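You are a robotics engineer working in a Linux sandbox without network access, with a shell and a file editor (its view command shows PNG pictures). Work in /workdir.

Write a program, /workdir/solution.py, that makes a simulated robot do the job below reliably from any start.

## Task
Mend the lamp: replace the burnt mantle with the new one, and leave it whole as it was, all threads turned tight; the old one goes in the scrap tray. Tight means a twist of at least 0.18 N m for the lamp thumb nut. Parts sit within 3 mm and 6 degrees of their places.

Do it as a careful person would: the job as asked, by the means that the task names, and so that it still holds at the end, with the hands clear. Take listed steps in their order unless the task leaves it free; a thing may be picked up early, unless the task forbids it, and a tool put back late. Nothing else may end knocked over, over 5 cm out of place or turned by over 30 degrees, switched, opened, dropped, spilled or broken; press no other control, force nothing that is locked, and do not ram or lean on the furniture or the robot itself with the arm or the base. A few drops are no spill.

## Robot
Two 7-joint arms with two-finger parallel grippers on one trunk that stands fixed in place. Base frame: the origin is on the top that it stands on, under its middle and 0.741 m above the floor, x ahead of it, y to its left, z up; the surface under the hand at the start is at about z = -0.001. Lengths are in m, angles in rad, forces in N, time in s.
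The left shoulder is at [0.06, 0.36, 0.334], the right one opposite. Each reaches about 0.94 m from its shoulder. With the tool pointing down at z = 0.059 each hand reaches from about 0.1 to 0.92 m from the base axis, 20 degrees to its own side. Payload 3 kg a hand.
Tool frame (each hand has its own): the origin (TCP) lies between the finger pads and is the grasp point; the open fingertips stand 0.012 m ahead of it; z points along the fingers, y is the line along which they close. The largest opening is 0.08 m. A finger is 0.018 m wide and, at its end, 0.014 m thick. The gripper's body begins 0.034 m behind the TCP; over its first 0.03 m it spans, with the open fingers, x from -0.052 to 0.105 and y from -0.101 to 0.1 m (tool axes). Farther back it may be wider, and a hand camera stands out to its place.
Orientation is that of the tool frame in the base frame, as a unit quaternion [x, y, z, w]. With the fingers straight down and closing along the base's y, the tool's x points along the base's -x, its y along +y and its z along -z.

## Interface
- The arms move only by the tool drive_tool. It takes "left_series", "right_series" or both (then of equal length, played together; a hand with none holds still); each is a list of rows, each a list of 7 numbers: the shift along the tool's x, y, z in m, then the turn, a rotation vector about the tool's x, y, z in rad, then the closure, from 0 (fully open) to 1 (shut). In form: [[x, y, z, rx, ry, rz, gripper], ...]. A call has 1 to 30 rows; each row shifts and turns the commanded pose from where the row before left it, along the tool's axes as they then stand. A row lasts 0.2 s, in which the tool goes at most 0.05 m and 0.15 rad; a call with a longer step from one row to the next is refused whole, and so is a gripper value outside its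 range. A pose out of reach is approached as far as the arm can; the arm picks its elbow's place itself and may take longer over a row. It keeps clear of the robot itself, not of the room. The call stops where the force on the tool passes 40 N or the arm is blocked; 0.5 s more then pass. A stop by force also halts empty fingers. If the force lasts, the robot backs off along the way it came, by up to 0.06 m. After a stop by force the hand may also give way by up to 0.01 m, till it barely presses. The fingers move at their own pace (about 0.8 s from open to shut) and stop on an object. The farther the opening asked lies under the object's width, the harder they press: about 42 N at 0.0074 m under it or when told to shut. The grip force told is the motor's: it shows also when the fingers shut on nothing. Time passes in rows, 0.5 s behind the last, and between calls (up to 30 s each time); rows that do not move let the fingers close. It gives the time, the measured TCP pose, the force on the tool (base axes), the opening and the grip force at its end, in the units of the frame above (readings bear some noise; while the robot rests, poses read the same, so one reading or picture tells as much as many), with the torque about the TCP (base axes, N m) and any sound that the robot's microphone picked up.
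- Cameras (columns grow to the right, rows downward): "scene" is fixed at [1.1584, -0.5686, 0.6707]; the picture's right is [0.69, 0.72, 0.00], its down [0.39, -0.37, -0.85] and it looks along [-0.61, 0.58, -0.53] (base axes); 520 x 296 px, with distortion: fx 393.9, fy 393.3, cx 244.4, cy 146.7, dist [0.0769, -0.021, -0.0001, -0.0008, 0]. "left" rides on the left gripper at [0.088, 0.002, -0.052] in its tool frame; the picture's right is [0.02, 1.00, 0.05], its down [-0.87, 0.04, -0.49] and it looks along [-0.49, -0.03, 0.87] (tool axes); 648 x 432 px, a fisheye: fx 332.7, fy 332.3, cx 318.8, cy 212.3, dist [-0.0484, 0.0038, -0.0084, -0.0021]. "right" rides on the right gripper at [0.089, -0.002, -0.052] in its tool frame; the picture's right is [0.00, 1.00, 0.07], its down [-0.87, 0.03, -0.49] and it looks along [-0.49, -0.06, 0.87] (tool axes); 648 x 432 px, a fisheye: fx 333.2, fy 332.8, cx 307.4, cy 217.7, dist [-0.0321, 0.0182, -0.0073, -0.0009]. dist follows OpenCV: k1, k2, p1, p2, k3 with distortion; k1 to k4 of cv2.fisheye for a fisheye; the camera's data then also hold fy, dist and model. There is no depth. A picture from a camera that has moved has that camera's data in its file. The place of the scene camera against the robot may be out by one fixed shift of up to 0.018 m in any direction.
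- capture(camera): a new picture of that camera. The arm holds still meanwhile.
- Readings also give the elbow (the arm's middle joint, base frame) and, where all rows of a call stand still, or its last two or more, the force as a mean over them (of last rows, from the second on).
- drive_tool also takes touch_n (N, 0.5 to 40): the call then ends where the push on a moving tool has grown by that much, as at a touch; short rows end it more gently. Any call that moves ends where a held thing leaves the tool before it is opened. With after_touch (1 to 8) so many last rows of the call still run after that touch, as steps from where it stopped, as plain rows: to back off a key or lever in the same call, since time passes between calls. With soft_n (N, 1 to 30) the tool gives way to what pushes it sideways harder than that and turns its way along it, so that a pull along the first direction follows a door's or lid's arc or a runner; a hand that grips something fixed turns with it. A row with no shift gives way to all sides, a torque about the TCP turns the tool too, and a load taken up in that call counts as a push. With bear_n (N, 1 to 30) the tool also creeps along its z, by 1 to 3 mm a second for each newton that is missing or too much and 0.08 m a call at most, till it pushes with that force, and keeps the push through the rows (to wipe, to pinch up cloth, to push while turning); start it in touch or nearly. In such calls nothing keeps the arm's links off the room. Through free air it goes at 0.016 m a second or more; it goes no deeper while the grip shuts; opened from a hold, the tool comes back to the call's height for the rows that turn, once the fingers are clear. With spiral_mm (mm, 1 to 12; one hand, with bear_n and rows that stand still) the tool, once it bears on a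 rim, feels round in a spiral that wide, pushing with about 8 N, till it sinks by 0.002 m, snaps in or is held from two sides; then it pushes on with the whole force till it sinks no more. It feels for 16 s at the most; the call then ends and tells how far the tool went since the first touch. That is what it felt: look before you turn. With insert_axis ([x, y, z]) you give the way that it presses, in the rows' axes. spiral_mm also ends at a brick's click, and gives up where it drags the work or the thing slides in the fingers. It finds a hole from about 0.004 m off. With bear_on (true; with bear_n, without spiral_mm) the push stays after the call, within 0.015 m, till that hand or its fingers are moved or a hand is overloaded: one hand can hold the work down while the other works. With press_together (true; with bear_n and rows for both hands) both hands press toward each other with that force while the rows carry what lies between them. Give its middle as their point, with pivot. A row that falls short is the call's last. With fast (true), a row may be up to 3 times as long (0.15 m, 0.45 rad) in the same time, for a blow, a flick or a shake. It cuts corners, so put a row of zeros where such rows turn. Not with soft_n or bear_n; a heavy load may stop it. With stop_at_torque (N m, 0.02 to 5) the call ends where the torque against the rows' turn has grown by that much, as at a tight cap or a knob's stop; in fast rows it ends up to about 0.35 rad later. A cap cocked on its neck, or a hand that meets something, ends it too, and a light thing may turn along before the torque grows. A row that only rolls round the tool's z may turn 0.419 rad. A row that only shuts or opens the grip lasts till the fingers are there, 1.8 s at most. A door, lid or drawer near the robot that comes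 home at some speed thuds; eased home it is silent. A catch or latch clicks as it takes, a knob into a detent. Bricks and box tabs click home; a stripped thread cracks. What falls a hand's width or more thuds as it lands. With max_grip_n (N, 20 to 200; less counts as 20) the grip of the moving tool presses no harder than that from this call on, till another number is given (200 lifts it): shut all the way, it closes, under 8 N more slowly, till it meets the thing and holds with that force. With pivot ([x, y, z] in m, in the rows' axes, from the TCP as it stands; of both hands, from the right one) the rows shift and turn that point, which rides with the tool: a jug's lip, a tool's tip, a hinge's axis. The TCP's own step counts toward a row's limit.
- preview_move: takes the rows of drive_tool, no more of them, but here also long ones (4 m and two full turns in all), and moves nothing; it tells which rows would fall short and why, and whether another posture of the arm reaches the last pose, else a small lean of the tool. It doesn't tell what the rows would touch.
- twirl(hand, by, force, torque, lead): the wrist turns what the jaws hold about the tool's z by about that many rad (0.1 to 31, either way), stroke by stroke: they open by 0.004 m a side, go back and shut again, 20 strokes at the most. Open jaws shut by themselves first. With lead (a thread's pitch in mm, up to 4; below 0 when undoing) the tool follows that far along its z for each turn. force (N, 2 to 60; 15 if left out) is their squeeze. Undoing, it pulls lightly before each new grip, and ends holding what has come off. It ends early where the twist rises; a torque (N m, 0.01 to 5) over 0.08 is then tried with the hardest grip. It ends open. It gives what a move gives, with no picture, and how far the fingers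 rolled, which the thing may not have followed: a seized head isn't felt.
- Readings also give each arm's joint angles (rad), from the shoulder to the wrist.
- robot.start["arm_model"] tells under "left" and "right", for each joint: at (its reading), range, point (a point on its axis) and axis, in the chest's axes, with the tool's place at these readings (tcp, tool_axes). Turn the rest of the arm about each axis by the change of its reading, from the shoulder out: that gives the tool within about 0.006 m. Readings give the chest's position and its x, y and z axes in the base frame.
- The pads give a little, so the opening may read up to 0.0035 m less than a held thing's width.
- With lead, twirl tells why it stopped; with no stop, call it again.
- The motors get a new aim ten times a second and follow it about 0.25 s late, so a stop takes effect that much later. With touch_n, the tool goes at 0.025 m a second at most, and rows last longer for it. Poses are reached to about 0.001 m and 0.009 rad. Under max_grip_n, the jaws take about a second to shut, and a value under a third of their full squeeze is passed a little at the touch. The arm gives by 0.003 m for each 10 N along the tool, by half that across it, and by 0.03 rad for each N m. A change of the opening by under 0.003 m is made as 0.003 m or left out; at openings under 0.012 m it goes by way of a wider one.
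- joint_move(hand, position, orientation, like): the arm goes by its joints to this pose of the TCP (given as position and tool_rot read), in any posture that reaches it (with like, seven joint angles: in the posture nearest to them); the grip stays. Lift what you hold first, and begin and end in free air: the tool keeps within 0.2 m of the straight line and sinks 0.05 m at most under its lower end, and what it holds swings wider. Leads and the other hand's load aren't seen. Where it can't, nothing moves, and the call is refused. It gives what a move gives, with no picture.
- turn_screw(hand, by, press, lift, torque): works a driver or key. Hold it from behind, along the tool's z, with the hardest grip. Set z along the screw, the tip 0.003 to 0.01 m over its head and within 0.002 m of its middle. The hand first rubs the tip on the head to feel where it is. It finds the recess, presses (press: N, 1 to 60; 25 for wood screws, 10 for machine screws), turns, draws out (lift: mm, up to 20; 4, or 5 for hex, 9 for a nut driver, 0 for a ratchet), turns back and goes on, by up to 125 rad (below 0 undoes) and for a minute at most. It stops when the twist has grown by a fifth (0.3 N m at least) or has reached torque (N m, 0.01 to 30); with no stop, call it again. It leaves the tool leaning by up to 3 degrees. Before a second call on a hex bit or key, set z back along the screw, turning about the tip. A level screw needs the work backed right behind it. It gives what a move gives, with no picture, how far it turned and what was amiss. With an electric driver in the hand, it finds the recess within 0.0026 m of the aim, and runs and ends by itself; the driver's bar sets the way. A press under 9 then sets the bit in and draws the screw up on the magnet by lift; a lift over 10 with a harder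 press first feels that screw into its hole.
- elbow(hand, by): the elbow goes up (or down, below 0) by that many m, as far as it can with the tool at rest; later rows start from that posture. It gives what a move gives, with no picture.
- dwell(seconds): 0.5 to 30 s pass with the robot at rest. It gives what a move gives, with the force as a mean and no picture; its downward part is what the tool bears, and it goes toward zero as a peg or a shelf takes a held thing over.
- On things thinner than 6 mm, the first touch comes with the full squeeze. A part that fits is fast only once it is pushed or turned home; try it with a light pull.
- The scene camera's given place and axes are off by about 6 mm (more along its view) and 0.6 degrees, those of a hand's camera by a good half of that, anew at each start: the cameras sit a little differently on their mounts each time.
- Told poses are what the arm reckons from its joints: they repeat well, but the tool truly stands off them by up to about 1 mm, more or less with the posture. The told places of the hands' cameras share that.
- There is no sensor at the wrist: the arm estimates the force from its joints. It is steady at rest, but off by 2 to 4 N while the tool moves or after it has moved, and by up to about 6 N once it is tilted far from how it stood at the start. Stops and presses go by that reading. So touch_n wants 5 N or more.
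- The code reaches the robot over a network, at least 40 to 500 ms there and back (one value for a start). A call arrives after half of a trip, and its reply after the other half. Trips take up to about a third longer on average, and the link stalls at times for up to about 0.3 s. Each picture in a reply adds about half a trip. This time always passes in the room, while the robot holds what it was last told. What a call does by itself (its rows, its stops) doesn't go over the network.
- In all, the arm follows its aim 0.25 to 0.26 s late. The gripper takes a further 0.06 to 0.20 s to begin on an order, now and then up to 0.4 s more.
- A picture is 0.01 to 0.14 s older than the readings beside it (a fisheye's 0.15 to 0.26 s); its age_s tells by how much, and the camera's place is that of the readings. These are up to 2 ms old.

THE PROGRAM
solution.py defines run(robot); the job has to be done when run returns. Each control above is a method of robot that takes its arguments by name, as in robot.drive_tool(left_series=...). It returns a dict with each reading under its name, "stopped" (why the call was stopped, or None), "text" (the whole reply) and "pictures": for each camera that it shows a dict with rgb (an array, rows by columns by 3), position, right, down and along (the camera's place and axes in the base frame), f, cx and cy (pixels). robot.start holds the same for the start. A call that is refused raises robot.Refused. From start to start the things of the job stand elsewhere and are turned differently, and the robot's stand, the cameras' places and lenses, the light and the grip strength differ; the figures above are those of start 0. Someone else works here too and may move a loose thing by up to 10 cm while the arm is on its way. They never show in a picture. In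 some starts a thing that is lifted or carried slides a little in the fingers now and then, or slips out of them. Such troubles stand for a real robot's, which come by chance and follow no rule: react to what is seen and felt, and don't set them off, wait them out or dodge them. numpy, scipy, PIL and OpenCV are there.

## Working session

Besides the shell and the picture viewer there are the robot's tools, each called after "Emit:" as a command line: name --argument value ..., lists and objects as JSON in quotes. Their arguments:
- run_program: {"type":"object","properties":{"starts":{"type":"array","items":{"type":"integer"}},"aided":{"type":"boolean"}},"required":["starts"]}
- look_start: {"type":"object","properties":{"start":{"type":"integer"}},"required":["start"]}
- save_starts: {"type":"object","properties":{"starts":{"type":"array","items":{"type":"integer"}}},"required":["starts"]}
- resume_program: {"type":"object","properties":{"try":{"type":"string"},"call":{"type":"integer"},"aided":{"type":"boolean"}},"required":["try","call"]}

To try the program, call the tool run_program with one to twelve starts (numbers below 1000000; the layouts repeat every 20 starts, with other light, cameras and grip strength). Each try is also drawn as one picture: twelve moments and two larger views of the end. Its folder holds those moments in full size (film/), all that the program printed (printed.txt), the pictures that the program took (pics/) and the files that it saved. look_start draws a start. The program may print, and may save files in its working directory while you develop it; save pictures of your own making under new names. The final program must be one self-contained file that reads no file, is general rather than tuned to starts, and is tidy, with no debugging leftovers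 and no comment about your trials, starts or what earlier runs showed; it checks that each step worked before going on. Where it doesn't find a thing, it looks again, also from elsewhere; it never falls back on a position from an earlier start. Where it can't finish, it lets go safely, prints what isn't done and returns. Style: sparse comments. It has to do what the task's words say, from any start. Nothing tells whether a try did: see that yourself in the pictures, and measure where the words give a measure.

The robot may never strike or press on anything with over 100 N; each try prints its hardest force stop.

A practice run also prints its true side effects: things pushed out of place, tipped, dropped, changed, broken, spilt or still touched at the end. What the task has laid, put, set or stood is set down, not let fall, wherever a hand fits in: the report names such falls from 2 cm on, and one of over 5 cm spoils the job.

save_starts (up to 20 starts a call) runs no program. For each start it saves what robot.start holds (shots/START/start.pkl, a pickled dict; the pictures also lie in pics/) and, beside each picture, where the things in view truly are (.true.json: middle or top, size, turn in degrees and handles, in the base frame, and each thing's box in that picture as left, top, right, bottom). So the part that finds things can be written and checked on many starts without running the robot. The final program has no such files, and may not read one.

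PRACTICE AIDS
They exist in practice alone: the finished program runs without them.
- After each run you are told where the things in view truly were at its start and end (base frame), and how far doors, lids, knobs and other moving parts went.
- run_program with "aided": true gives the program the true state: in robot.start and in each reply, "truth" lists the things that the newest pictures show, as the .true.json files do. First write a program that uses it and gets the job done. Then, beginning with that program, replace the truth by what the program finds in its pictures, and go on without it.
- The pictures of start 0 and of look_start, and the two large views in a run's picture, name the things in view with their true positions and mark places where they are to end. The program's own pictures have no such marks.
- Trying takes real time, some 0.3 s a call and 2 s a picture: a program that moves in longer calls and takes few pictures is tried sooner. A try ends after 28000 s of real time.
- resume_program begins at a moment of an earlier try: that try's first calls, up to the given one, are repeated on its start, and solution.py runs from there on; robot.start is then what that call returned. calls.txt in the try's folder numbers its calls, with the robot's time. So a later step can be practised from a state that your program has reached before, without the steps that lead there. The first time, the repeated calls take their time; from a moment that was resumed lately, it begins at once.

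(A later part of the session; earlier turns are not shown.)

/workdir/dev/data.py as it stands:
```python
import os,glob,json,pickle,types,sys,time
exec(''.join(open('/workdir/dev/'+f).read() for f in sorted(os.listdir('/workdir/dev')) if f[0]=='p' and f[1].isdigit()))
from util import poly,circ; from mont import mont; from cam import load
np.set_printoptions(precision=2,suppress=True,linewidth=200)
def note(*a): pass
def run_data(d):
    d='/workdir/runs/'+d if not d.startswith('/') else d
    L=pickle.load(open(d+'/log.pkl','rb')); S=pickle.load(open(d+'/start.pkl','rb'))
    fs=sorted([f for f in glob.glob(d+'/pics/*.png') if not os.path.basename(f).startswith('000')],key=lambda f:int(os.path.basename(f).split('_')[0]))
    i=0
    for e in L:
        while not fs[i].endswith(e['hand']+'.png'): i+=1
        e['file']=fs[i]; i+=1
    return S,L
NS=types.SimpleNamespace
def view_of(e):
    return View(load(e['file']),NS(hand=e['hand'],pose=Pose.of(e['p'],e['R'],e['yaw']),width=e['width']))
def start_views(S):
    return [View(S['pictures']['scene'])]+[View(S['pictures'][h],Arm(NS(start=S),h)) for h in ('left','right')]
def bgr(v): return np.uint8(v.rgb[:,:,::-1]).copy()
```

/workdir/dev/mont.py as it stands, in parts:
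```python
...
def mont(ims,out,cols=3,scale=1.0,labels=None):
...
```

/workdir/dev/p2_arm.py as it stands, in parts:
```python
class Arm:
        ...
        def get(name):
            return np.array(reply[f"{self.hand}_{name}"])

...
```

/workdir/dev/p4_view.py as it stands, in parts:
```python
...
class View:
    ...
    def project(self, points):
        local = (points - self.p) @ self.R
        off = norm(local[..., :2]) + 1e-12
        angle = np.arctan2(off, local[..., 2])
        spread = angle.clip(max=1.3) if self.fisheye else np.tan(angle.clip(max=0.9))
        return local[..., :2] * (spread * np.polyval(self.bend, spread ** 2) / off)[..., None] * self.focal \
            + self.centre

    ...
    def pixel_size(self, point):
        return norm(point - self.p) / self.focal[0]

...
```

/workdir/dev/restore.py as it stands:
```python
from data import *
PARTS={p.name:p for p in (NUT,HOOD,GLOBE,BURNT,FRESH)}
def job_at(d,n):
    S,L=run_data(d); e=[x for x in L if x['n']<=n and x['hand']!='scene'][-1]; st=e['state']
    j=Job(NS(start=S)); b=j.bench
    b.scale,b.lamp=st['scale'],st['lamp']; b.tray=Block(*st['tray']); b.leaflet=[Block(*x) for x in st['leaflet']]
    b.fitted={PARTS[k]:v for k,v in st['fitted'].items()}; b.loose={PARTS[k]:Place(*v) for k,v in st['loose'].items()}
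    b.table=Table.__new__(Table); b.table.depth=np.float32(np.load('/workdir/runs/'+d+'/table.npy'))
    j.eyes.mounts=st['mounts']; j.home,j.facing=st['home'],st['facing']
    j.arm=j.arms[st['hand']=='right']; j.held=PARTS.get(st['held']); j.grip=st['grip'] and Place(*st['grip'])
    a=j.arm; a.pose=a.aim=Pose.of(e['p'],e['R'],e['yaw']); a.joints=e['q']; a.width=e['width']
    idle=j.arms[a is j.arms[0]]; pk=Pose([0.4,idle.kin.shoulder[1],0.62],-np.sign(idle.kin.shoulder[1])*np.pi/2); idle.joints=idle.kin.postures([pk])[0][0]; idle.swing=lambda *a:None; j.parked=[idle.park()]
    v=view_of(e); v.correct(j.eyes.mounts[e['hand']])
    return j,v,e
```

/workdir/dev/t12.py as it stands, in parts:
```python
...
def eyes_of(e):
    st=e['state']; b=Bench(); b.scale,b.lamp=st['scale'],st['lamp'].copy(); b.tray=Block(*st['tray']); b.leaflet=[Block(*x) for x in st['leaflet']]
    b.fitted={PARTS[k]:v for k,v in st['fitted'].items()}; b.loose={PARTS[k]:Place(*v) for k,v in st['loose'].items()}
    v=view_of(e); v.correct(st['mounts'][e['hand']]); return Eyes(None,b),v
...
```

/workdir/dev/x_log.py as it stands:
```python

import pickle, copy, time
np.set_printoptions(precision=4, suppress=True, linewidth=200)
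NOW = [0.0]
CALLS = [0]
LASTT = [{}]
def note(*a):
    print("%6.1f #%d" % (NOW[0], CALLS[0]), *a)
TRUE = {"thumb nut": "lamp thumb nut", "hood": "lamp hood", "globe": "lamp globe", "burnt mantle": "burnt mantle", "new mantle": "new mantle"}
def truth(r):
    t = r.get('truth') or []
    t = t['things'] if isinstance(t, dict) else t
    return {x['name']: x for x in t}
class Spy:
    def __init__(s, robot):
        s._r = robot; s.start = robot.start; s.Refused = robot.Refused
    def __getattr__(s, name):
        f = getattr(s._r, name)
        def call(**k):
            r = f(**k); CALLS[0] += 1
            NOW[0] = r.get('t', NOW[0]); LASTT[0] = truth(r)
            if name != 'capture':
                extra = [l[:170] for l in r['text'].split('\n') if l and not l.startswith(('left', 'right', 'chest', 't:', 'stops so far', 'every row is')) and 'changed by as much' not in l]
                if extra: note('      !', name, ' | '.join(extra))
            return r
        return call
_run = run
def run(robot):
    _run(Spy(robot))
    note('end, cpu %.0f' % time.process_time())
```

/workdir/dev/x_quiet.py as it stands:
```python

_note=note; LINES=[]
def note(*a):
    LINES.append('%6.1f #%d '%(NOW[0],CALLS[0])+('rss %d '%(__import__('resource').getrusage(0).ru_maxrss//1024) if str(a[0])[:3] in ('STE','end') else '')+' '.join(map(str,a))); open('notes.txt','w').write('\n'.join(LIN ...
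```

```bash
cd /workdir/dev; grep -v -E 'travel|held|elbow|nudge' ../runs/029*/notes.txt | tr -s ' ' | cut -c1-150 | awk '!(/SEARCH/ || /0.45$/)' | head -60; cat ../runs/029*/printed.txt; cat > /tmp/crop.py <<'EOF'
from t12 import *
TRUE = {"nut": "lamp thumb nut", "hood": "lamp hood", "globe": "lamp globe", "burnt": "burnt mantle", "new": "new mantle"}
S,L=run_data(sys.argv[1]); ims=[]; lab=[]
for spec in sys.argv[2:]:
    nm,a,b=spec.split(':')
    for e in L:
        t=e['T'].get(TRUE[nm])
        if int(a)<=e['n']<=int(b) and t and not e['held']:
            ey,v=eyes_of(e); m=np.array(t['middle']); c=v.project(m).astype(int); h=int({'globe':0.06,'hood':0.06,'nut':0.025}.get(nm,0.035)/v.pixel_size(m))
            x0,y0=np.clip(c[0]-h,0,648-2*h),np.clip(c[1]-h,0,432-2*h); ims.append(cv2.resize(bgr(v)[y0:y0+2*h,x0:x0+2*h],(180,180),interpolation=cv2.INTER_CUBIC)); lab.append(e['n'])
mont(ims[:18],'/tmp/a.png',6,1,lab)
EOF
```

```text
 298.6 #3 part new mantle 0.77 [ 0.5973 -0.0281 -0.0041] [0. 0. 1.]
 298.6 #3 reversed 0.75
 299.9 #5 choice 0 [63.4901 63.5337 63.5343]
 306.3 #7 part new mantle 0.65 [ 0.5964 -0.0272 -0.0004] [0. 0. 1.]
 306.3 #7 reversed 0.63
 311.0 #10 hold new mantle 0.0262 [-1.7 -0.2 1.3]
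 312.4 #13 choice 0 [96.6994 96.7939 97.5359]
 327.1 #18 touch 0.6 mm [-0.0234 0.3626] [-1.5 0.4 1.8] 0.0258
 327.1 #18 RELEASE tilt 108.59920554649194 [0.0044 0.8585 0.002 ] [0.3756 0.0525 0.0186]
 329.7 #20 TRUTH new mantle {'centre': [0.367, 0.05, 0.012], 'size': [0.027, 0.027, 0.045], 'yaw': 88.0, 'tilt': 96, 'foot_top_z': [-0.008, 0.032]}
 344.2 #23 part new mantle 0.51 [0.3438 0.0502 0.0128] [ 0.9999 -0.0138 0. ]
 344.2 #23 reversed 0.49
 353.4 #25 TRUTH new mantle {'centre': [0.367, 0.05, 0.012], 'size': [0.027, 0.027, 0.045], 'yaw': 88.0, 'tilt': 96, 'foot_top_z': [-0.008, 0.032]}
 358.8 #28 TRUTH new mantle {'centre': [0.367, 0.05, 0.012], 'size': [0.027, 0.027, 0.045], 'yaw': 88.0, 'tilt': 96, 'foot_top_z': [-0.008, 0.032]}
 363.5 #31 TRUTH new mantle {'centre': [0.367, 0.05, 0.012], 'size': [0.027, 0.027, 0.045], 'yaw': 88.0, 'tilt': 96, 'foot_top_z': [-0.008, 0.032]}
 363.5 #32 part new mantle 0.47 [0.3447 0.0489 0.0127] [0.9997 0.0232 0. ]
 363.5 #32 reversed 0.47
 376.8 #34 choice 0 [34.775 37.2128 38.3347]
 383.4 #37 part new mantle 0.49 [0.3438 0.049 0.0109] [0.9998 0.0188 0. ]
 383.4 #37 reversed 0.51
 398.4 #42 hold new mantle 0.0253 [-0.7 0.4 4.6]
 399.7 #45 choice 0 [44.1582 44.3495 44.5525]
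 410.4 #50 touch -0.3 mm [ 0.2815 -0.0233] [-1.5 -0.1 2.2] 0.0253
 410.4 #50 RELEASE tilt 47.911192927526386 [-0.0072 1.0218 -0.0041] [0.3732 0.0555 0.0281]
 412.8 #52 TRUTH new mantle {'centre': [0.383, 0.057, 0.012], 'size': [0.027, 0.027, 0.045], 'yaw': 98.0, 'tilt': 96, 'foot_top_z': [-0.008, 0.032]}
 412.8 #53 part new mantle 0.50 [0.4044 0.0609 0.0128] [-0.9832 -0.1823 0. ]
 412.8 #53 reversed 0.52
 426.0 #56 TRUTH new mantle {'centre': [0.383, 0.057, 0.012], 'size': [0.027, 0.027, 0.045], 'yaw': 98.0, 'tilt': 96, 'foot_top_z': [-0.008, 0.032]}
 431.3 #59 TRUTH new mantle {'centre': [0.383, 0.057, 0.012], 'size': [0.027, 0.027, 0.045], 'yaw': 98.0, 'tilt': 96, 'foot_top_z': [-0.008, 0.032]}
 436.4 #62 TRUTH new mantle {'centre': [0.383, 0.057, 0.012], 'size': [0.027, 0.027, 0.045], 'yaw': 98.0, 'tilt': 96, 'foot_top_z': [-0.008, 0.032]}
 444.8 #66 part thumb nut 0.72 [0.6104 0.161 0.0002] [0. 0. 1.]
 444.8 #66 reversed 0.47
 446.1 #68 choice 0 [63.665 63.7773 64.3295]
 451.6 #70 part thumb nut 0.70 [ 0.6101 0.161 -0.0003] [0. 0. 1.]
 451.6 #70 reversed 0.29
 456.9 #74 hold thumb nut 0.0276 [-1.1 0.1 0.4]
 458.3 #77 choice 0 [96.8323 96.973 97.3066]
 472.8 #82 touch -1.2 mm [-0.2129 1.0959] [-2.5 -0.3 3.5] 0.0274
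 472.8 #82 RELEASE tilt 108.3999956220864 [0.0005 0.8561 0.0002] [0.5834 0.1199 0.018 ]
 475.0 #84 TRUTH thumb nut {'centre': [0.584, 0.113, 0.014], 'size': [0.028, 0.028, 0.015], 'yaw': 113.0, 'tilt': 90, 'foot_top_z': [-0.003, 0.031]}
 505.7 #95 part thumb nut 0.50 [ 0.5127 -0.0906 0.0138] [-0.7077 0.7065 0. ]
 505.7 #95 reversed 0.50
 505.7 #96 part thumb nut 0.52 [ 0.4966 -0.0838 0.0138] [ 0.6629 -0.7487 0. ]
 505.7 #96 reversed 0.53
 505.7 #96 FAILED Failed('there is no room for the hand')
 514.9 #98 part globe 0.47 [ 0.4286 0.1753 -0.0006] [0. 0. 1.]
 527.5 #100 choice 0 [62.5503 62.551 62.5608]
 527.5 #100 MISSED [0.4293 0.1763 0.0661] [0.606 0.1154 0.3799]
 527.5 #101 part globe 0.47 [ 0.4294 0.1752 -0.0003] [0. 0. 1.]
 527.5 #102 choice 0 [62.5495 62.5594 62.5737]
 527.5 #102 MISSED [0.4301 0.1761 0.0661] [0.606 0.1154 0.3799]
 527.5 #103 part globe 0.47 [ 0.4286 0.1753 -0.0006] [0. 0. 1.]
 527.5 #104 choice 0 [62.561 62.5753 62.5916]
 527.5 #104 MISSED [0.4295 0.176 0.0661] [0.606 0.1154 0.3799]
 527.5 #105 part globe 0.47 [ 0.4294 0.1753 -0.0003] [0. 0. 1.]
 527.5 #106 choice 0 [62.5736 62.5913 62.6087]
 527.5 #106 MISSED [0.4304 0.1758 0.0661] [0.606 0.1154 0.3799]
 527.5 #107 part globe 0.47 [ 0.4294 0.1753 -0.0003] [0. 0. 1.]
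 527.5 #108 choice 0 [62.5913 62.6087 62.6095]
 527.5 #108 MISSED [0.4305 0.1757 0.0661] [0.606 0.1154 0.3799]
```

```bash
cd /workdir/dev && ls && wc -l p*.py x_*.py && cat build.sh && ls ../runs | tail -20
```

```text
base.py
brief.py
build.sh
cam.py
data.py
e1.py
e2.py
ed.py
gold.pkl
mk_resume.py
mont.py
old_job.txt
p0_head.py
p1_motion.py
p2_arm.py
p3_bench.py
p4_view.py
p5_fit.py
p6_eyes.py
p7_job.py
py
restore.py
surveys.pkl
t1.py
t10.py
t11.py
t12.py
t19.py
t2.py
t3.py
t4.py
t5.py
t6.py
t7.py
t8.py
t9.py
t_bundle.py
t_mast.py
t_plan.py
t_reach.py
t_reach2.py
t_table.py
t_tray.py
tight.py
util.py
vis.py
x_aided.py
x_log.py
x_quiet.py
x_rec.py
x_res.py
    64 p0_head.py
   163 p1_motion.py
   192 p2_arm.py
   144 p3_bench.py
   160 p4_view.py
   141 p5_fit.py
   303 p6_eyes.py
   573 p7_job.py
    54 x_aided.py
    30 x_log.py
     5 x_quiet.py
    22 x_rec.py
    45 x_res.py
  1896 total
#!/bin/sh
cd /workdir/dev && cat p[0-9]_*.py x_log.py x_rec.py "$@" x_quiet.py > ../solution.py && python3 -c "exec(open('/workdir/solution.py').read())"
024_start215
024_start216
024_start218
024_start219
024_start230
024_start231
024_start237
024_start239
025_start219
026_start212
026_start214
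026_start219
026_start237
026_start239
027_start239
028_start219
028_start239
028_start300
028_start301
029_start301
```

```bash
cd /workdir/dev && cat p0*.py p1*.py
```

```text
"""Replace the burnt mantle of a paraffin lamp."""

import itertools
import time
from collections import namedtuple
from contextlib import suppress
from functools import cached_property, partial, reduce
from operator import attrgetter

import cv2
import numpy as np
from scipy import ndimage
from scipy.optimize import least_squares
from scipy.sparse.csgraph import dijkstra
from scipy.spatial.transform import Rotation

UP = np.array([0.0, 0.0, 1.0])
DOWNWARD = np.diag([-1.0, 1.0, -1.0])
OPENING = 0.08
FINGERTIP = np.array([0.009, 0.0, 0.012])
SLANT = np.pi / 4


class Failed(Exception):
    """A step cannot be completed."""


class Lost(Exception):
    """The fingers do not have the part that they should hold."""


def spin(vector):
    return Rotation.from_rotvec(vector).as_matrix()


def spin_of(matrix):
    return Rotation.from_matrix(matrix).as_rotvec()


def norm(v):
    return np.linalg.norm(v, axis=-1)


def unit(v):
    v = np.asarray(v, float)
    return v / (norm(v)[..., None] + 1e-12)


def wrap(angle):
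    return (angle + np.pi) % (2 * np.pi) - np.pi


def heading(angle):
    angle = np.asarray(angle, float)
    return np.stack([np.cos(angle), np.sin(angle), 0 * angle], -1)


def shortfall(value, wanted, scale):
    return (np.maximum(wanted - value, 0) / scale) ** 2


def at_height(point, z):
    return np.array([point[0], point[1], z])


# ---------------------------------------------------------------- motion

class Pose:
    """A tool pose. The yaw is not wrapped, so it also tells how the wrist is wound."""

    def __init__(self, p, yaw, lean=0.0):
        self.p = np.array(p, float)
        self.yaw = float(yaw)
        self.lean = np.array([0.0, lean, 0.0] if np.isscalar(lean) else lean, float)
        self.R = spin(self.yaw * UP) @ DOWNWARD @ spin(self.lean)

    @classmethod
    def of(cls, p, R, near):
        yaw = near + wrap(np.arctan2(-R[0, 1], R[1, 1]) - near)
        return cls(p, yaw, spin_of((spin(yaw * UP) @ DOWNWARD).T @ R))

    def shifted(self, by):
        return Pose(self.p + by, self.yaw, self.lean)

    def raised(self, by):
        return self.shifted(by * UP)

    def toward(self, other, t):
        return Pose(self.p + t * (other.p - self.p), self.yaw + t * (other.yaw - self.yaw),
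                    self.lean + t * (other.lean - self.lean))

    def is_like(self, other):
        """Whether the poses are about the same but for their height."""
        return norm((other.p - self.p)[:2]) < 0.012 and self.angle_to(other) < 0.1

    def angle_to(self, other):
        return abs(other.yaw - self.yaw) + norm(other.lean - self.lean)

    def line_to(self, other, step=0.04, turn=0.14):
        n = int(np.ceil(max(1, norm(other.p - self.p) / step, self.angle_to(other) / turn)))
        return [self.toward(other, (i + 1) / n) for i in range(n)]


class Post(namedtuple("Post", "foot radius top")):
    """An upright cylinder to keep clear of."""

    def distance(self, points):
        side = norm(points[..., :2] - np.asarray(self.foot)[:2]) - self.radius
        over = points[..., 2] - self.top
        return np.hypot(side.clip(0), over.clip(0)) + np.maximum(side, over).clip(max=0)


class Block(namedtuple("Block", "middle axes half")):
    """A box to keep clear of."""

    def distance(self, points):
        out = np.abs((points - self.middle) @ self.axes) - self.half
        return norm(out.clip(0)) + out.max(-1).clip(max=0)


class Balls(namedtuple("Balls", "middles radii")):
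    """Spheres to keep clear of."""

    def distance(self, points):
        return reduce(np.minimum, (norm(points - middle) - radius for middle, radius in zip(*self)))


# The robot keeps its hands out of these zones round the feet of its arms.
KEEP_OUT = [Post((0.06, y), 0.097, 0.25) for y in (-0.36, 0.36)]


def clearance(middles, radii, obstacles):
    gap = np.ones(middles.shape[:-2])
    for obstacle in obstacles:
        gap = np.minimum(gap, (obstacle.distance(middles) - radii).min(-1))
    return gap


class Kinematics:
    """Postures of one arm, for many tool poses at once."""

    # Spheres over the hand (x, y, z, radius in the tool frame) and over the forearm
    # (back from the wrist, to the side, radius).
    HAND = np.array(
        [[0, y, z, 0.012] for y in (-0.007, 0, 0.007) for z in (0, -0.02)]
        + [[0, y, z, 0.024] for y in np.linspace(-0.08, 0.08, 7) for z in (-0.055, -0.085)]
        + [[0.09, 0, -0.055, 0.02], [0.055, 0, -0.07, 0.012], [-0.033, 0, -0.056, 0.021],
           [0, 0, -0.13, 0.047], [0, 0, -0.19, 0.052], [0, 0, -0.24, 0.052],
           [0, -0.06, -0.125, 0.033], [0, 0.06, -0.125, 0.033]])
    FINGERS = 6
    FOREARM = np.array([[0, 0, 0.06], [0, 0.07, 0.06], [0.07, 0.09, 0.038], [0.12, 0.085, 0.038],
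                        [0.18, 0.05, 0.05], [0.22, 0, 0.06], [0.29, 0, 0.06]])

    def __init__(self, start, hand):
        model = start["arm_model"][hand]
        chest, axes = np.array(start["chest position"]), np.array(start["chest axes"])
        self.at = np.array(model["at"])
        self.low, self.high = np.array(model["range"]).T
        self.low[5] = 0.03  # The wrist is bent one way only.
        self.points = np.array(model["point"]) @ axes + chest
        self.axes = unit(np.array(model["axis"]) @ axes)
        self.tcp = np.array(model["tcp"]) @ axes + chest
        self.tool = spin(spin_of((np.array(model["tool_axes"]) @ axes).T))
        self.shoulder = self.points[0]
        self.mirror = np.sign(self.axes[0, 2])

    def forward(self, q):
        R, t = np.tile(np.eye(3), (len(q), 1, 1)), np.zeros((len(q), 3))
        points, axes = [], []
        for point, axis, angle in zip(self.points, self.axes, (q - self.at).T):
            points.append(R @ point + t)
            axes.append(R @ axis)
            K = np.cross(np.eye(3), axis)
            angle = angle[:, None, None]
            R = R @ (np.eye(3) + np.sin(angle) * K + (1 - np.cos(angle)) * (K @ K))
            t = points[-1] - R @ point
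        return np.stack(points, 1), np.stack(axes, 1), R @ self.tcp + t, R @ self.tool

    def approach(self, q, p, R, rounds=3):
        """Move the postures q toward the poses; gives them with what is left to go."""
        for i in range(rounds + 1):
            points, axes, tcp, tool = self.forward(q)
            error = np.hstack([p - tcp, 0.2 * spin_of(R @ tool.transpose(0, 2, 1))])
            if i == rounds:
                return q, norm(error)
            Jt = np.concatenate([np.cross(axes, tcp[:, None] - points), 0.2 * axes], 2)
            J = Jt.transpose(0, 2, 1)
            rest = -0.3 * q * np.eye(7)[2]
            wanted = error[..., None] - J @ rest[..., None]
            change = rest + (Jt @ np.linalg.solve(J @ Jt + 1e-4 * np.eye(6), wanted))[..., 0]
            change /= np.maximum(1, np.abs(change).max(1, keepdims=True) / 0.3)
            q = np.clip(q + change, self.low, self.high)

    def bearing(self, p):
        return np.arctan2(p[..., 1] - self.shoulder[1], p[..., 0] - self.shoulder[0])

    def wound(self, p, R, q):
        """The tool pose with the yaw that goes with the posture."""
        return Pose.of(p, R, self.bearing(p) - self.mirror * q[6])

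    def postures(self, poses):
        """The elbow-up posture for each pose, and how awkward it is."""
        p, yaw, lean = (np.array([getattr(pose, key) for pose in poses]) for key in ("p", "yaw", "lean"))
        q = np.tile([0, 0.3, 0, 2.0, 0, np.pi - 2.3, 0], (len(poses), 1))
        q[:, 0], q[:, 6] = self.mirror * self.bearing(p), self.mirror * (self.bearing(p) - yaw)
        origin = self.forward(q)[2]
        for t in (0.2, 0.4, 0.6, 0.8, 1, 1, 1):
            R = spin(yaw[:, None] * UP) @ DOWNWARD @ spin(t * lean)
            q, miss = self.approach(q, origin + t * (p - origin), R)
        return q, self.strain(q) + miss / 0.0005

    def strain(self, q):
        """Grows near joint limits, and with a stretched or tilted elbow."""
        margin = np.minimum(q - self.low, self.high - q)
        return shortfall(margin, 0.45, 0.25).sum(1) + shortfall(np.abs(q[:, 3]), 1.2, 0.5) + 0.2 * q[:, 2] ** 2

    def body(self, q, opening, load=None):
        """Spheres that cover the hand, its load and the links."""
        points, axes, tcp, tool = self.forward(q)
        spheres = self.HAND.copy() if load is None else np.vstack([self.HAND, np.column_stack(load)])
        spheres[:self.FINGERS, 1] += np.sign(spheres[:self.FINGERS, 1]) * opening / 2
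        hand = tcp[:, None] + spheres[:, :3] @ tool.transpose(0, 2, 1)
        forearm = points[:, 5:6] + self.mirror * (self.FOREARM[:, 1:2] * axes[:, 5:6]
                                                  - self.FOREARM[:, :1] * axes[:, 4:5])
        return (np.concatenate([hand, forearm, points[:, 3:4]], 1),
                np.concatenate([spheres[:, 3], self.FOREARM[:, 2], [0.1]]))
```

```bash
cd /workdir/dev && cat p2*.py p3*.py
```

```text
class Arm:
    """One arm, driven through absolute poses."""

    def __init__(self, robot, hand):
        self.robot, self.hand = robot, hand
        self.kin = Kinematics(robot.start, hand)
        self.closure = self.held_width = 0.0
        self.missed = []
        self.read(robot.start)

    def read(self, reply, expected=None):
        def get(name):
            return np.array(reply[f"{self.hand}_{name}"])

        self.joints, self.force, self.torque = get("joint angles"), get("wrist_force"), get("wrist_torque")
        self.width = float(get("width"))
        self.pose = self.kin.wound(get("position"), Rotation.from_quat(get("tool_rot")).as_matrix(), self.joints)
        # The aim is the commanded pose that rows start from; readings pull it back slowly.
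        self.aim = self.pose
        if expected is not None and not reply["stopped"] and self.is_at(expected):
            self.aim = Pose.of(expected.p, expected.R, self.pose.yaw).toward(self.pose, 0.3)
        return reply["stopped"]

    def is_at(self, pose, within=0.003):
        return norm(self.pose.p - pose.p) < within and norm(spin_of(self.pose.R.T @ pose.R)) < 10 * within

    def call(self, control, expected=None, **arguments):
        stopped = self.read(control(**arguments), expected)
        if self.held_width and "left the tool" in (stopped or ""):
            self.shut()
        if self.width < self.held_width - 0.007:
            raise Lost
        return stopped

    def rows(self, poses):
        return [[*(a.R.T @ (b.p - a.p)).tolist(), *spin_of(a.R.T @ b.R).tolist(), self.closure]
                for a, b in zip([self.aim, *poses], poses)]

    def drive(self, poses, **options):
        """Go through the poses, one row each; gives the reason of a stop, if any."""
        rows = self.rows(poses)
        for i in range(0, len(rows), 30):
            series = {f"{self.hand}_series": rows[i:i + 30]}
            stopped = self.call(self.robot.drive_tool, poses[i:i + 30][-1], **series, **options)
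            if stopped:
                return stopped
        return None

    def move(self, *goals, step=0.04, turn=0.14, **options):
        legs = [a.line_to(b, step, turn) for a, b in zip([self.aim, *goals], goals)]
        return self.drive(list(itertools.chain(*legs)), **options)

    def go(self, *goals, step=0.015):
        if self.move(*goals, step=step) and self.move(goals[-1], step=step / 2):
            raise Failed("the hand is blocked")

    def settle(self, goal, within=0.0003):
        for _ in range(3):
            if norm((goal.p - self.pose.p)[:2]) < within and self.is_at(goal, 0.001):
                return None
            self.aim = self.aim.toward(self.pose, 0.4)
            stopped = self.move(goal, step=0.02)
            if stopped:
                return stopped
        return None

    def roll(self, angle, pace, advance=0.0, **options):
        """Turn about the tool's own axis, clockwise seen from above."""
        n = int(abs(angle) / pace) + 1
        start = self.aim
        return self.drive([Pose.of(start.p + t * advance * start.R[:, 2], start.R @ spin(t * angle * UP),
                                   start.yaw - t * angle) for t in np.arange(1, n + 1) / n], **options)

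    def open(self, width=OPENING):
        self.held_width = 0.0
        closure = float(np.clip(1 - width / OPENING, 0, 1))
        if closure != self.closure or abs(self.width - width) > 0.003:
            self.closure = closure
            self.drive([self.aim])

    def shut(self, squeeze=20):
        self.closure = 1.0
        self.drive([self.aim], max_grip_n=squeeze)

    def park(self):
        """Lift the arm out of the other one's way; gives the room that it takes."""
        pose = Pose([0.4, self.kin.shoulder[1], 0.62], self.aim.yaw)
        self.swing(pose, self.kin.postures([pose])[0][0])
        middles, radii = self.kin.body(self.joints[None], self.width)
        points, axes = (found[0] for found in self.kin.forward(self.joints[None])[:2])
        upper_arm = [points[1] + 0.065 * axes[1], points[1] - 0.065 * axes[1], (points[1] + points[3]) / 2]
        return Balls(np.vstack([middles[0], upper_arm]), np.append(radii, [0.07] * 3))

    def yaws(self, point, step=0.15):
        """The yaws that the wrist can be wound to over a point; a leaning tool gets a little farther."""
        windings = np.arange(self.kin.low[6] - 0.9, self.kin.high[6] + 0.9, step)
        return self.kin.bearing(point) - self.kin.mirror * windings

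    def reaches(self, pose):
        series = {f"{self.hand}_series": self.rows(self.aim.line_to(pose, 1, 1.5))}
        with suppress(self.robot.Refused):
            return "no clear posture" not in self.robot.preview_move(**series)["text"]
        return True

    def lift_elbow(self):
        if abs(self.joints[2]) > 0.3:
            with suppress(self.robot.Refused):
                self.call(self.robot.elbow, self.aim, hand=self.hand, by=0.3)
            note("   elbow", self.joints)  # DEV

    def swing(self, pose, posture):
        """Go by the joints; if that is refused, trace the same way with the tool."""
        try:
            return self.call(self.robot.joint_move, hand=self.hand, position=pose.p.tolist(), like=posture.tolist(),
                             orientation=Rotation.from_matrix(pose.R).as_quat().tolist())
        except self.robot.Refused:
            import sys; note("REFUSED", sys.exc_info()[1], self.joints, posture)  # DEV
            way = np.linspace(self.joints, posture, 3 + int(np.abs(posture - self.joints).sum() / 0.15))[1:-1]
            return self.move(*map(self.kin.wound, *self.kin.forward(way)[2:], way), pose)

    def route(self, goal, obstacles, load=None):
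        """Poses and postures along the cheapest way to the goal, and the least clearance on it."""
        start = self.pose
        poses = [start, goal] + [end.raised(h) for end in (start, goal) for h in (0.05, 0.12, 0.2, 0.3)]
        for t, turn, z, out in itertools.product((0, 0.5, 1), (0, 0.5, 1), (0.3, 0.43), (-0.12, 0, 0.12)):
            p, turned = start.toward(goal, t).p, start.toward(goal, turn)
            poses.append(Pose(at_height(p, z) + out * heading(self.kin.bearing(p)), turned.yaw, turned.lean))
        q, effort = self.kin.postures(poses)
        q[0] = self.joints
        gaps = clearance(*self.kin.body(q, self.width, load), obstacles)
        costs = 0.25 + 0.25 * np.abs(q[:, None] - q).max(-1) + crowding(gaps) + effort * (0.5 + effort)
        checked = {}
        while True:
            before, path = dijkstra(costs, indices=0, return_predecessors=True)[1], [1]
            while path[0]:
                path.insert(0, before[path[0]])
            legs = list(zip(path, path[1:]))
            if all(leg in checked for leg in legs):
                return [(poses[j], q[j]) for _, j in legs], min(checked[leg] for leg in legs) - min(gaps[0], 0)
            for i, j in set(legs) - set(checked):
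                along = np.linspace(q[i], q[j], 4 + int(np.abs(q[i] - q[j]).max() / 0.06))
                gap = clearance(*self.kin.body(along, self.width, load), obstacles)
                tcp = self.kin.forward(along)[2]
                strays = norm(tcp - np.linspace(tcp[0], tcp[-1], len(tcp))).max() > 0.16 \
                    or tcp[:, 2].min() < tcp[[0, -1], 2].min() - 0.035
                costs[i, j] += 1e3 * strays + crowding(gap.min()) - crowding(gaps[[i, j]].min()) \
                    + 0.03 * crowding(gap).sum()
                checked[i, j] = gap.min()


def crowding(gap):
    return shortfall(gap, 0.05, 0.02) + shortfall(gap, 0.015, 0.004) + 3 * np.maximum(0.1 - gap, 0)


class Options:
    """Poses to choose from, each reached from `lift` straight above."""

    def __init__(self, arm, poses, lift, opening, ground, obstacles):
        self.arm, self.poses = arm, poses
        kin = arm.kin
        q, self.effort = kin.postures(poses)
        self.detour = 0.05 * np.abs(q - arm.joints).max(1)
        p, R = np.array([pose.p for pose in poses]), np.array([pose.R for pose in poses])
        bodies = []
        for height in np.linspace(0, lift, 1 + int(np.ceil(lift / 0.035))):
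            q, miss = kin.approach(q, p + height * UP, R)
            self.effort = np.maximum(self.effort, kin.strain(q) + miss / 0.0005)
            middles, self.radii = kin.body(q, opening)
            bodies.append(middles)
        self.middles = np.stack(bodies, 1)
        self.gaps = clearance(self.middles, self.radii, obstacles).min(1)
        fingers = clearance(bodies[0][:, :kin.FINGERS], self.radii[:kin.FINGERS], KEEP_OUT)
        rest = clearance(bodies[0][:, kin.FINGERS:], self.radii[kin.FINGERS:], ground + KEEP_OUT)
        self.effort += shortfall(fingers, 0.014, 0.001) + shortfall(rest, 0.012, 0.003)
        self.detour += [100 * sum(map(pose.is_like, arm.missed)) for pose in poses]

    def costs(self, more_obstacles=()):
        gaps = np.minimum(self.gaps, clearance(self.middles, self.radii, more_obstacles).min(1))
        return self.effort + self.detour + crowding(gaps)

    def sweep(self):
        """The room that the arm takes at the best pose."""
        middles = self.middles[np.argmin(self.costs())]
        return Balls(middles.reshape(-1, 3), np.tile(self.radii, len(middles)))

    def choose(self):
        poses = [self.poses[i] for i in np.argsort(self.costs())[:12] if self.gaps[i] > -0.008]
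        if not poses:
            raise Failed("there is no room for the hand")
        pose = next(filter(self.arm.reaches, poses), poses[0]); note("   choice", poses.index(pose), np.sort(self.costs())[:3]); return pose  # DEV
        return next(filter(self.arm.reaches, poses), poses[0])

# ---------------------------------------------------------------- the lamp and the bench

# Proportions at scale 1. A part is gripped `depth` under its top, where it is `width` wide,
# with the tool leaning by `lean`; `seat` is the height of its foot on the lamp, which the
# cameras tell within `doubt`, and `tilts` are the angles at which it can rest on the table.
Part = namedtuple("Part", "name height radius width depth lean seat doubt tilts")
NUT = Part("thumb nut", 0.014, 0.013, 0.0255, 0.0015, 0.0, 0.1728, 0.0028, (0, 90, 180))
HOOD = Part("hood", 0.0317, 0.04, 0.0365, 0.005, 0.0, 0.1412, 0.0028, (0, 124))
GLOBE = Part("globe", 0.0688, 0.028, 0.0557, 0.009, SLANT, 0.0781, 0.0028, (0, 90))
BURNT = Part("burnt mantle", 0.041, 0.0126, 0.0245, 0.012, SLANT, 0.093, 0.006, (0, 90))
FRESH = BURNT._replace(name="new mantle", tilts=(0, 90, 180))
REACH_IN = 0.003
ROD_TOP = 0.1836
LEAD = 0.00114 / (2 * np.pi)
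TRAY = np.array([0.062, 0.049, 0.0135])


class Place(namedtuple("Place", "foot axis", defaults=[UP])):
    """Where a round thing is."""

    def seen_from(self, pose):
        return Place((self.foot - pose.p) @ pose.R, self.axis @ pose.R)

    def carried_by(self, pose):
        return Place(pose.p + pose.R @ self.foot, pose.R @ self.axis)


def between(a, b):
    """The shortest turn from one direction to another."""
    axis = np.cross(a, b) + [0, 1e-7, 0]
    return unit(axis) * np.arctan2(norm(axis), a @ b)


def upright_pose(grip, foot, yaw):
    """The pose that stands a thing, held at `grip` in the tool frame, on `foot`."""
    pose = Pose(foot, yaw, between(grip.axis, -UP))
    return pose.shifted(-pose.R @ grip.foot)


def standing_lean(grip):
    """The lean of the tool at which a thing, held at `grip`, stands upright."""
    return np.arctan2(grip.axis[0], -grip.axis[2])


def is_endwise(grip):
    return abs(grip.axis[1]) > 0.7


def is_handy(part, grip):
    """Whether a grip is near enough to the one that the part is fitted with."""
    return not is_endwise(grip) and abs(standing_lean(grip) - part.lean) < 0.3


class Bench:
    """What is known about the things on the table."""

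    def __init__(self):
        self.scale = 1.07
        self.table = self.lamp = self.tray = self.leaflet = None
        # Fitted parts with how far they are from their seats, loose ones with their places.
        self.fitted = {part: np.zeros(3) for part in (BURNT, GLOBE, HOOD, NUT)}
        self.loose = {}

    def on_table(self, point):
        return at_height(point, self.lamp[2])

    def over_tray(self, points, margin=0.005):
        return (np.abs((points - self.tray.middle) @ self.tray.axes) < TRAY - margin)[..., :2].all(-1)

    def floor(self, point):
        return self.lamp[2] + 0.0035 * self.over_tray(point)

    def seat(self, part):
        return self.lamp + self.scale * part.seat * UP + self.fitted.get(part, 0)

    def rod_top(self):
        return self.lamp[2] + self.scale * ROD_TOP

    def slack(self):
        return self.fitted[NUT][2]

    def middle(self, part, place):
        return place.foot + self.scale * part.height / 2 * place.axis

    def is_aside(self, part):
        return part in self.loose

    def is_scrapped(self, part):
        return part in self.loose and self.over_tray(self.middle(part, self.loose[part]))

    def is_on_rod(self, part):
        return part in self.fitted

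    def is_seated(self, part):
        return part in self.fitted and norm(self.fitted[part]) < part.doubt

    def grip_of(self, part):
        axis = np.array([np.sin(part.lean), 0, -np.cos(part.lean)])
        return Place(REACH_IN * UP - self.scale * (part.height - part.depth) * axis, axis)

    def opening(self, part):
        lying = part in self.loose and abs(self.loose[part].axis[2]) < 0.1
        return min(OPENING, self.scale * max(part.width, lying * part.height) + 0.02)

    def bulk(self, part, place):
        height, radius = self.scale * part.height, self.scale * part.radius
        ball = min(radius, height / 2)
        round_about = heading(np.arange(6) * np.pi / 3) @ spin(between(UP, place.axis)).T
        middles = [place.foot + h * place.axis + (radius - ball) * round_about for h in (ball, height - ball)]
        return Balls(np.vstack(middles), np.full(12, 1.15 * ball))

    def lamp_bulk(self, shift=0.0):
        foot = self.lamp + shift
        tiers = [(0.066, 0.06), (0.042, 0.087), (0.004, ROD_TOP)] \
            + [(part.radius, part.seat + part.height) for part in self.fitted]
        return [Post(foot, self.scale * r, foot[2] + self.scale * z) for r, z in tiers]

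    def fixtures(self):
        mast = spin([0, -0.22, 0])
        found = [*self.leaflet, Post((0, 0), 0.05, 0.11),
                 Block(0.1 * UP + 0.4 * mast[:, 2], mast, np.array([0.018, 0.018, 0.4]))]
        for y in (-0.36, 0.36):
            found += [Post((0.06, y), 0.06, 0.4), Post((0.05, y), 0.08, 0.06), Post((-0.01, y), 0.09, 0.06),
                      Block(np.array([0.04, y, -0.02]), np.eye(3), np.array([0.12, 0.1, 0.02]))]
        return found

    def ground(self):
        """What only the fingers may come near."""
        return [Post((0, 0), 9.0, self.lamp[2]), self.tray]

    def obstacles(self, *but):
        return self.fixtures() + ([] if "lamp" in but else self.lamp_bulk()) \
            + ([] if "tray" in but else [self.tray]) \
            + [self.bulk(part, place) for part, place in self.loose.items() if part not in but]


def leaflet_blocks(front, yaw, width):
    """The leaning board and its base, from the middle of its front edge."""
    along, back = heading(yaw), heading(yaw + np.pi / 2)
    slope = 0.866 * UP + 0.5 * back
    return [Block(front + 0.365 * width * slope, np.array([along, slope, np.cross(along, slope)]).T,
                  np.array([width / 2, 0.365 * width, 0.003])),
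            Block(front + 0.229 * width * back, spin(yaw * UP), np.array([width / 2, 0.229 * width, 0.004]))]
```

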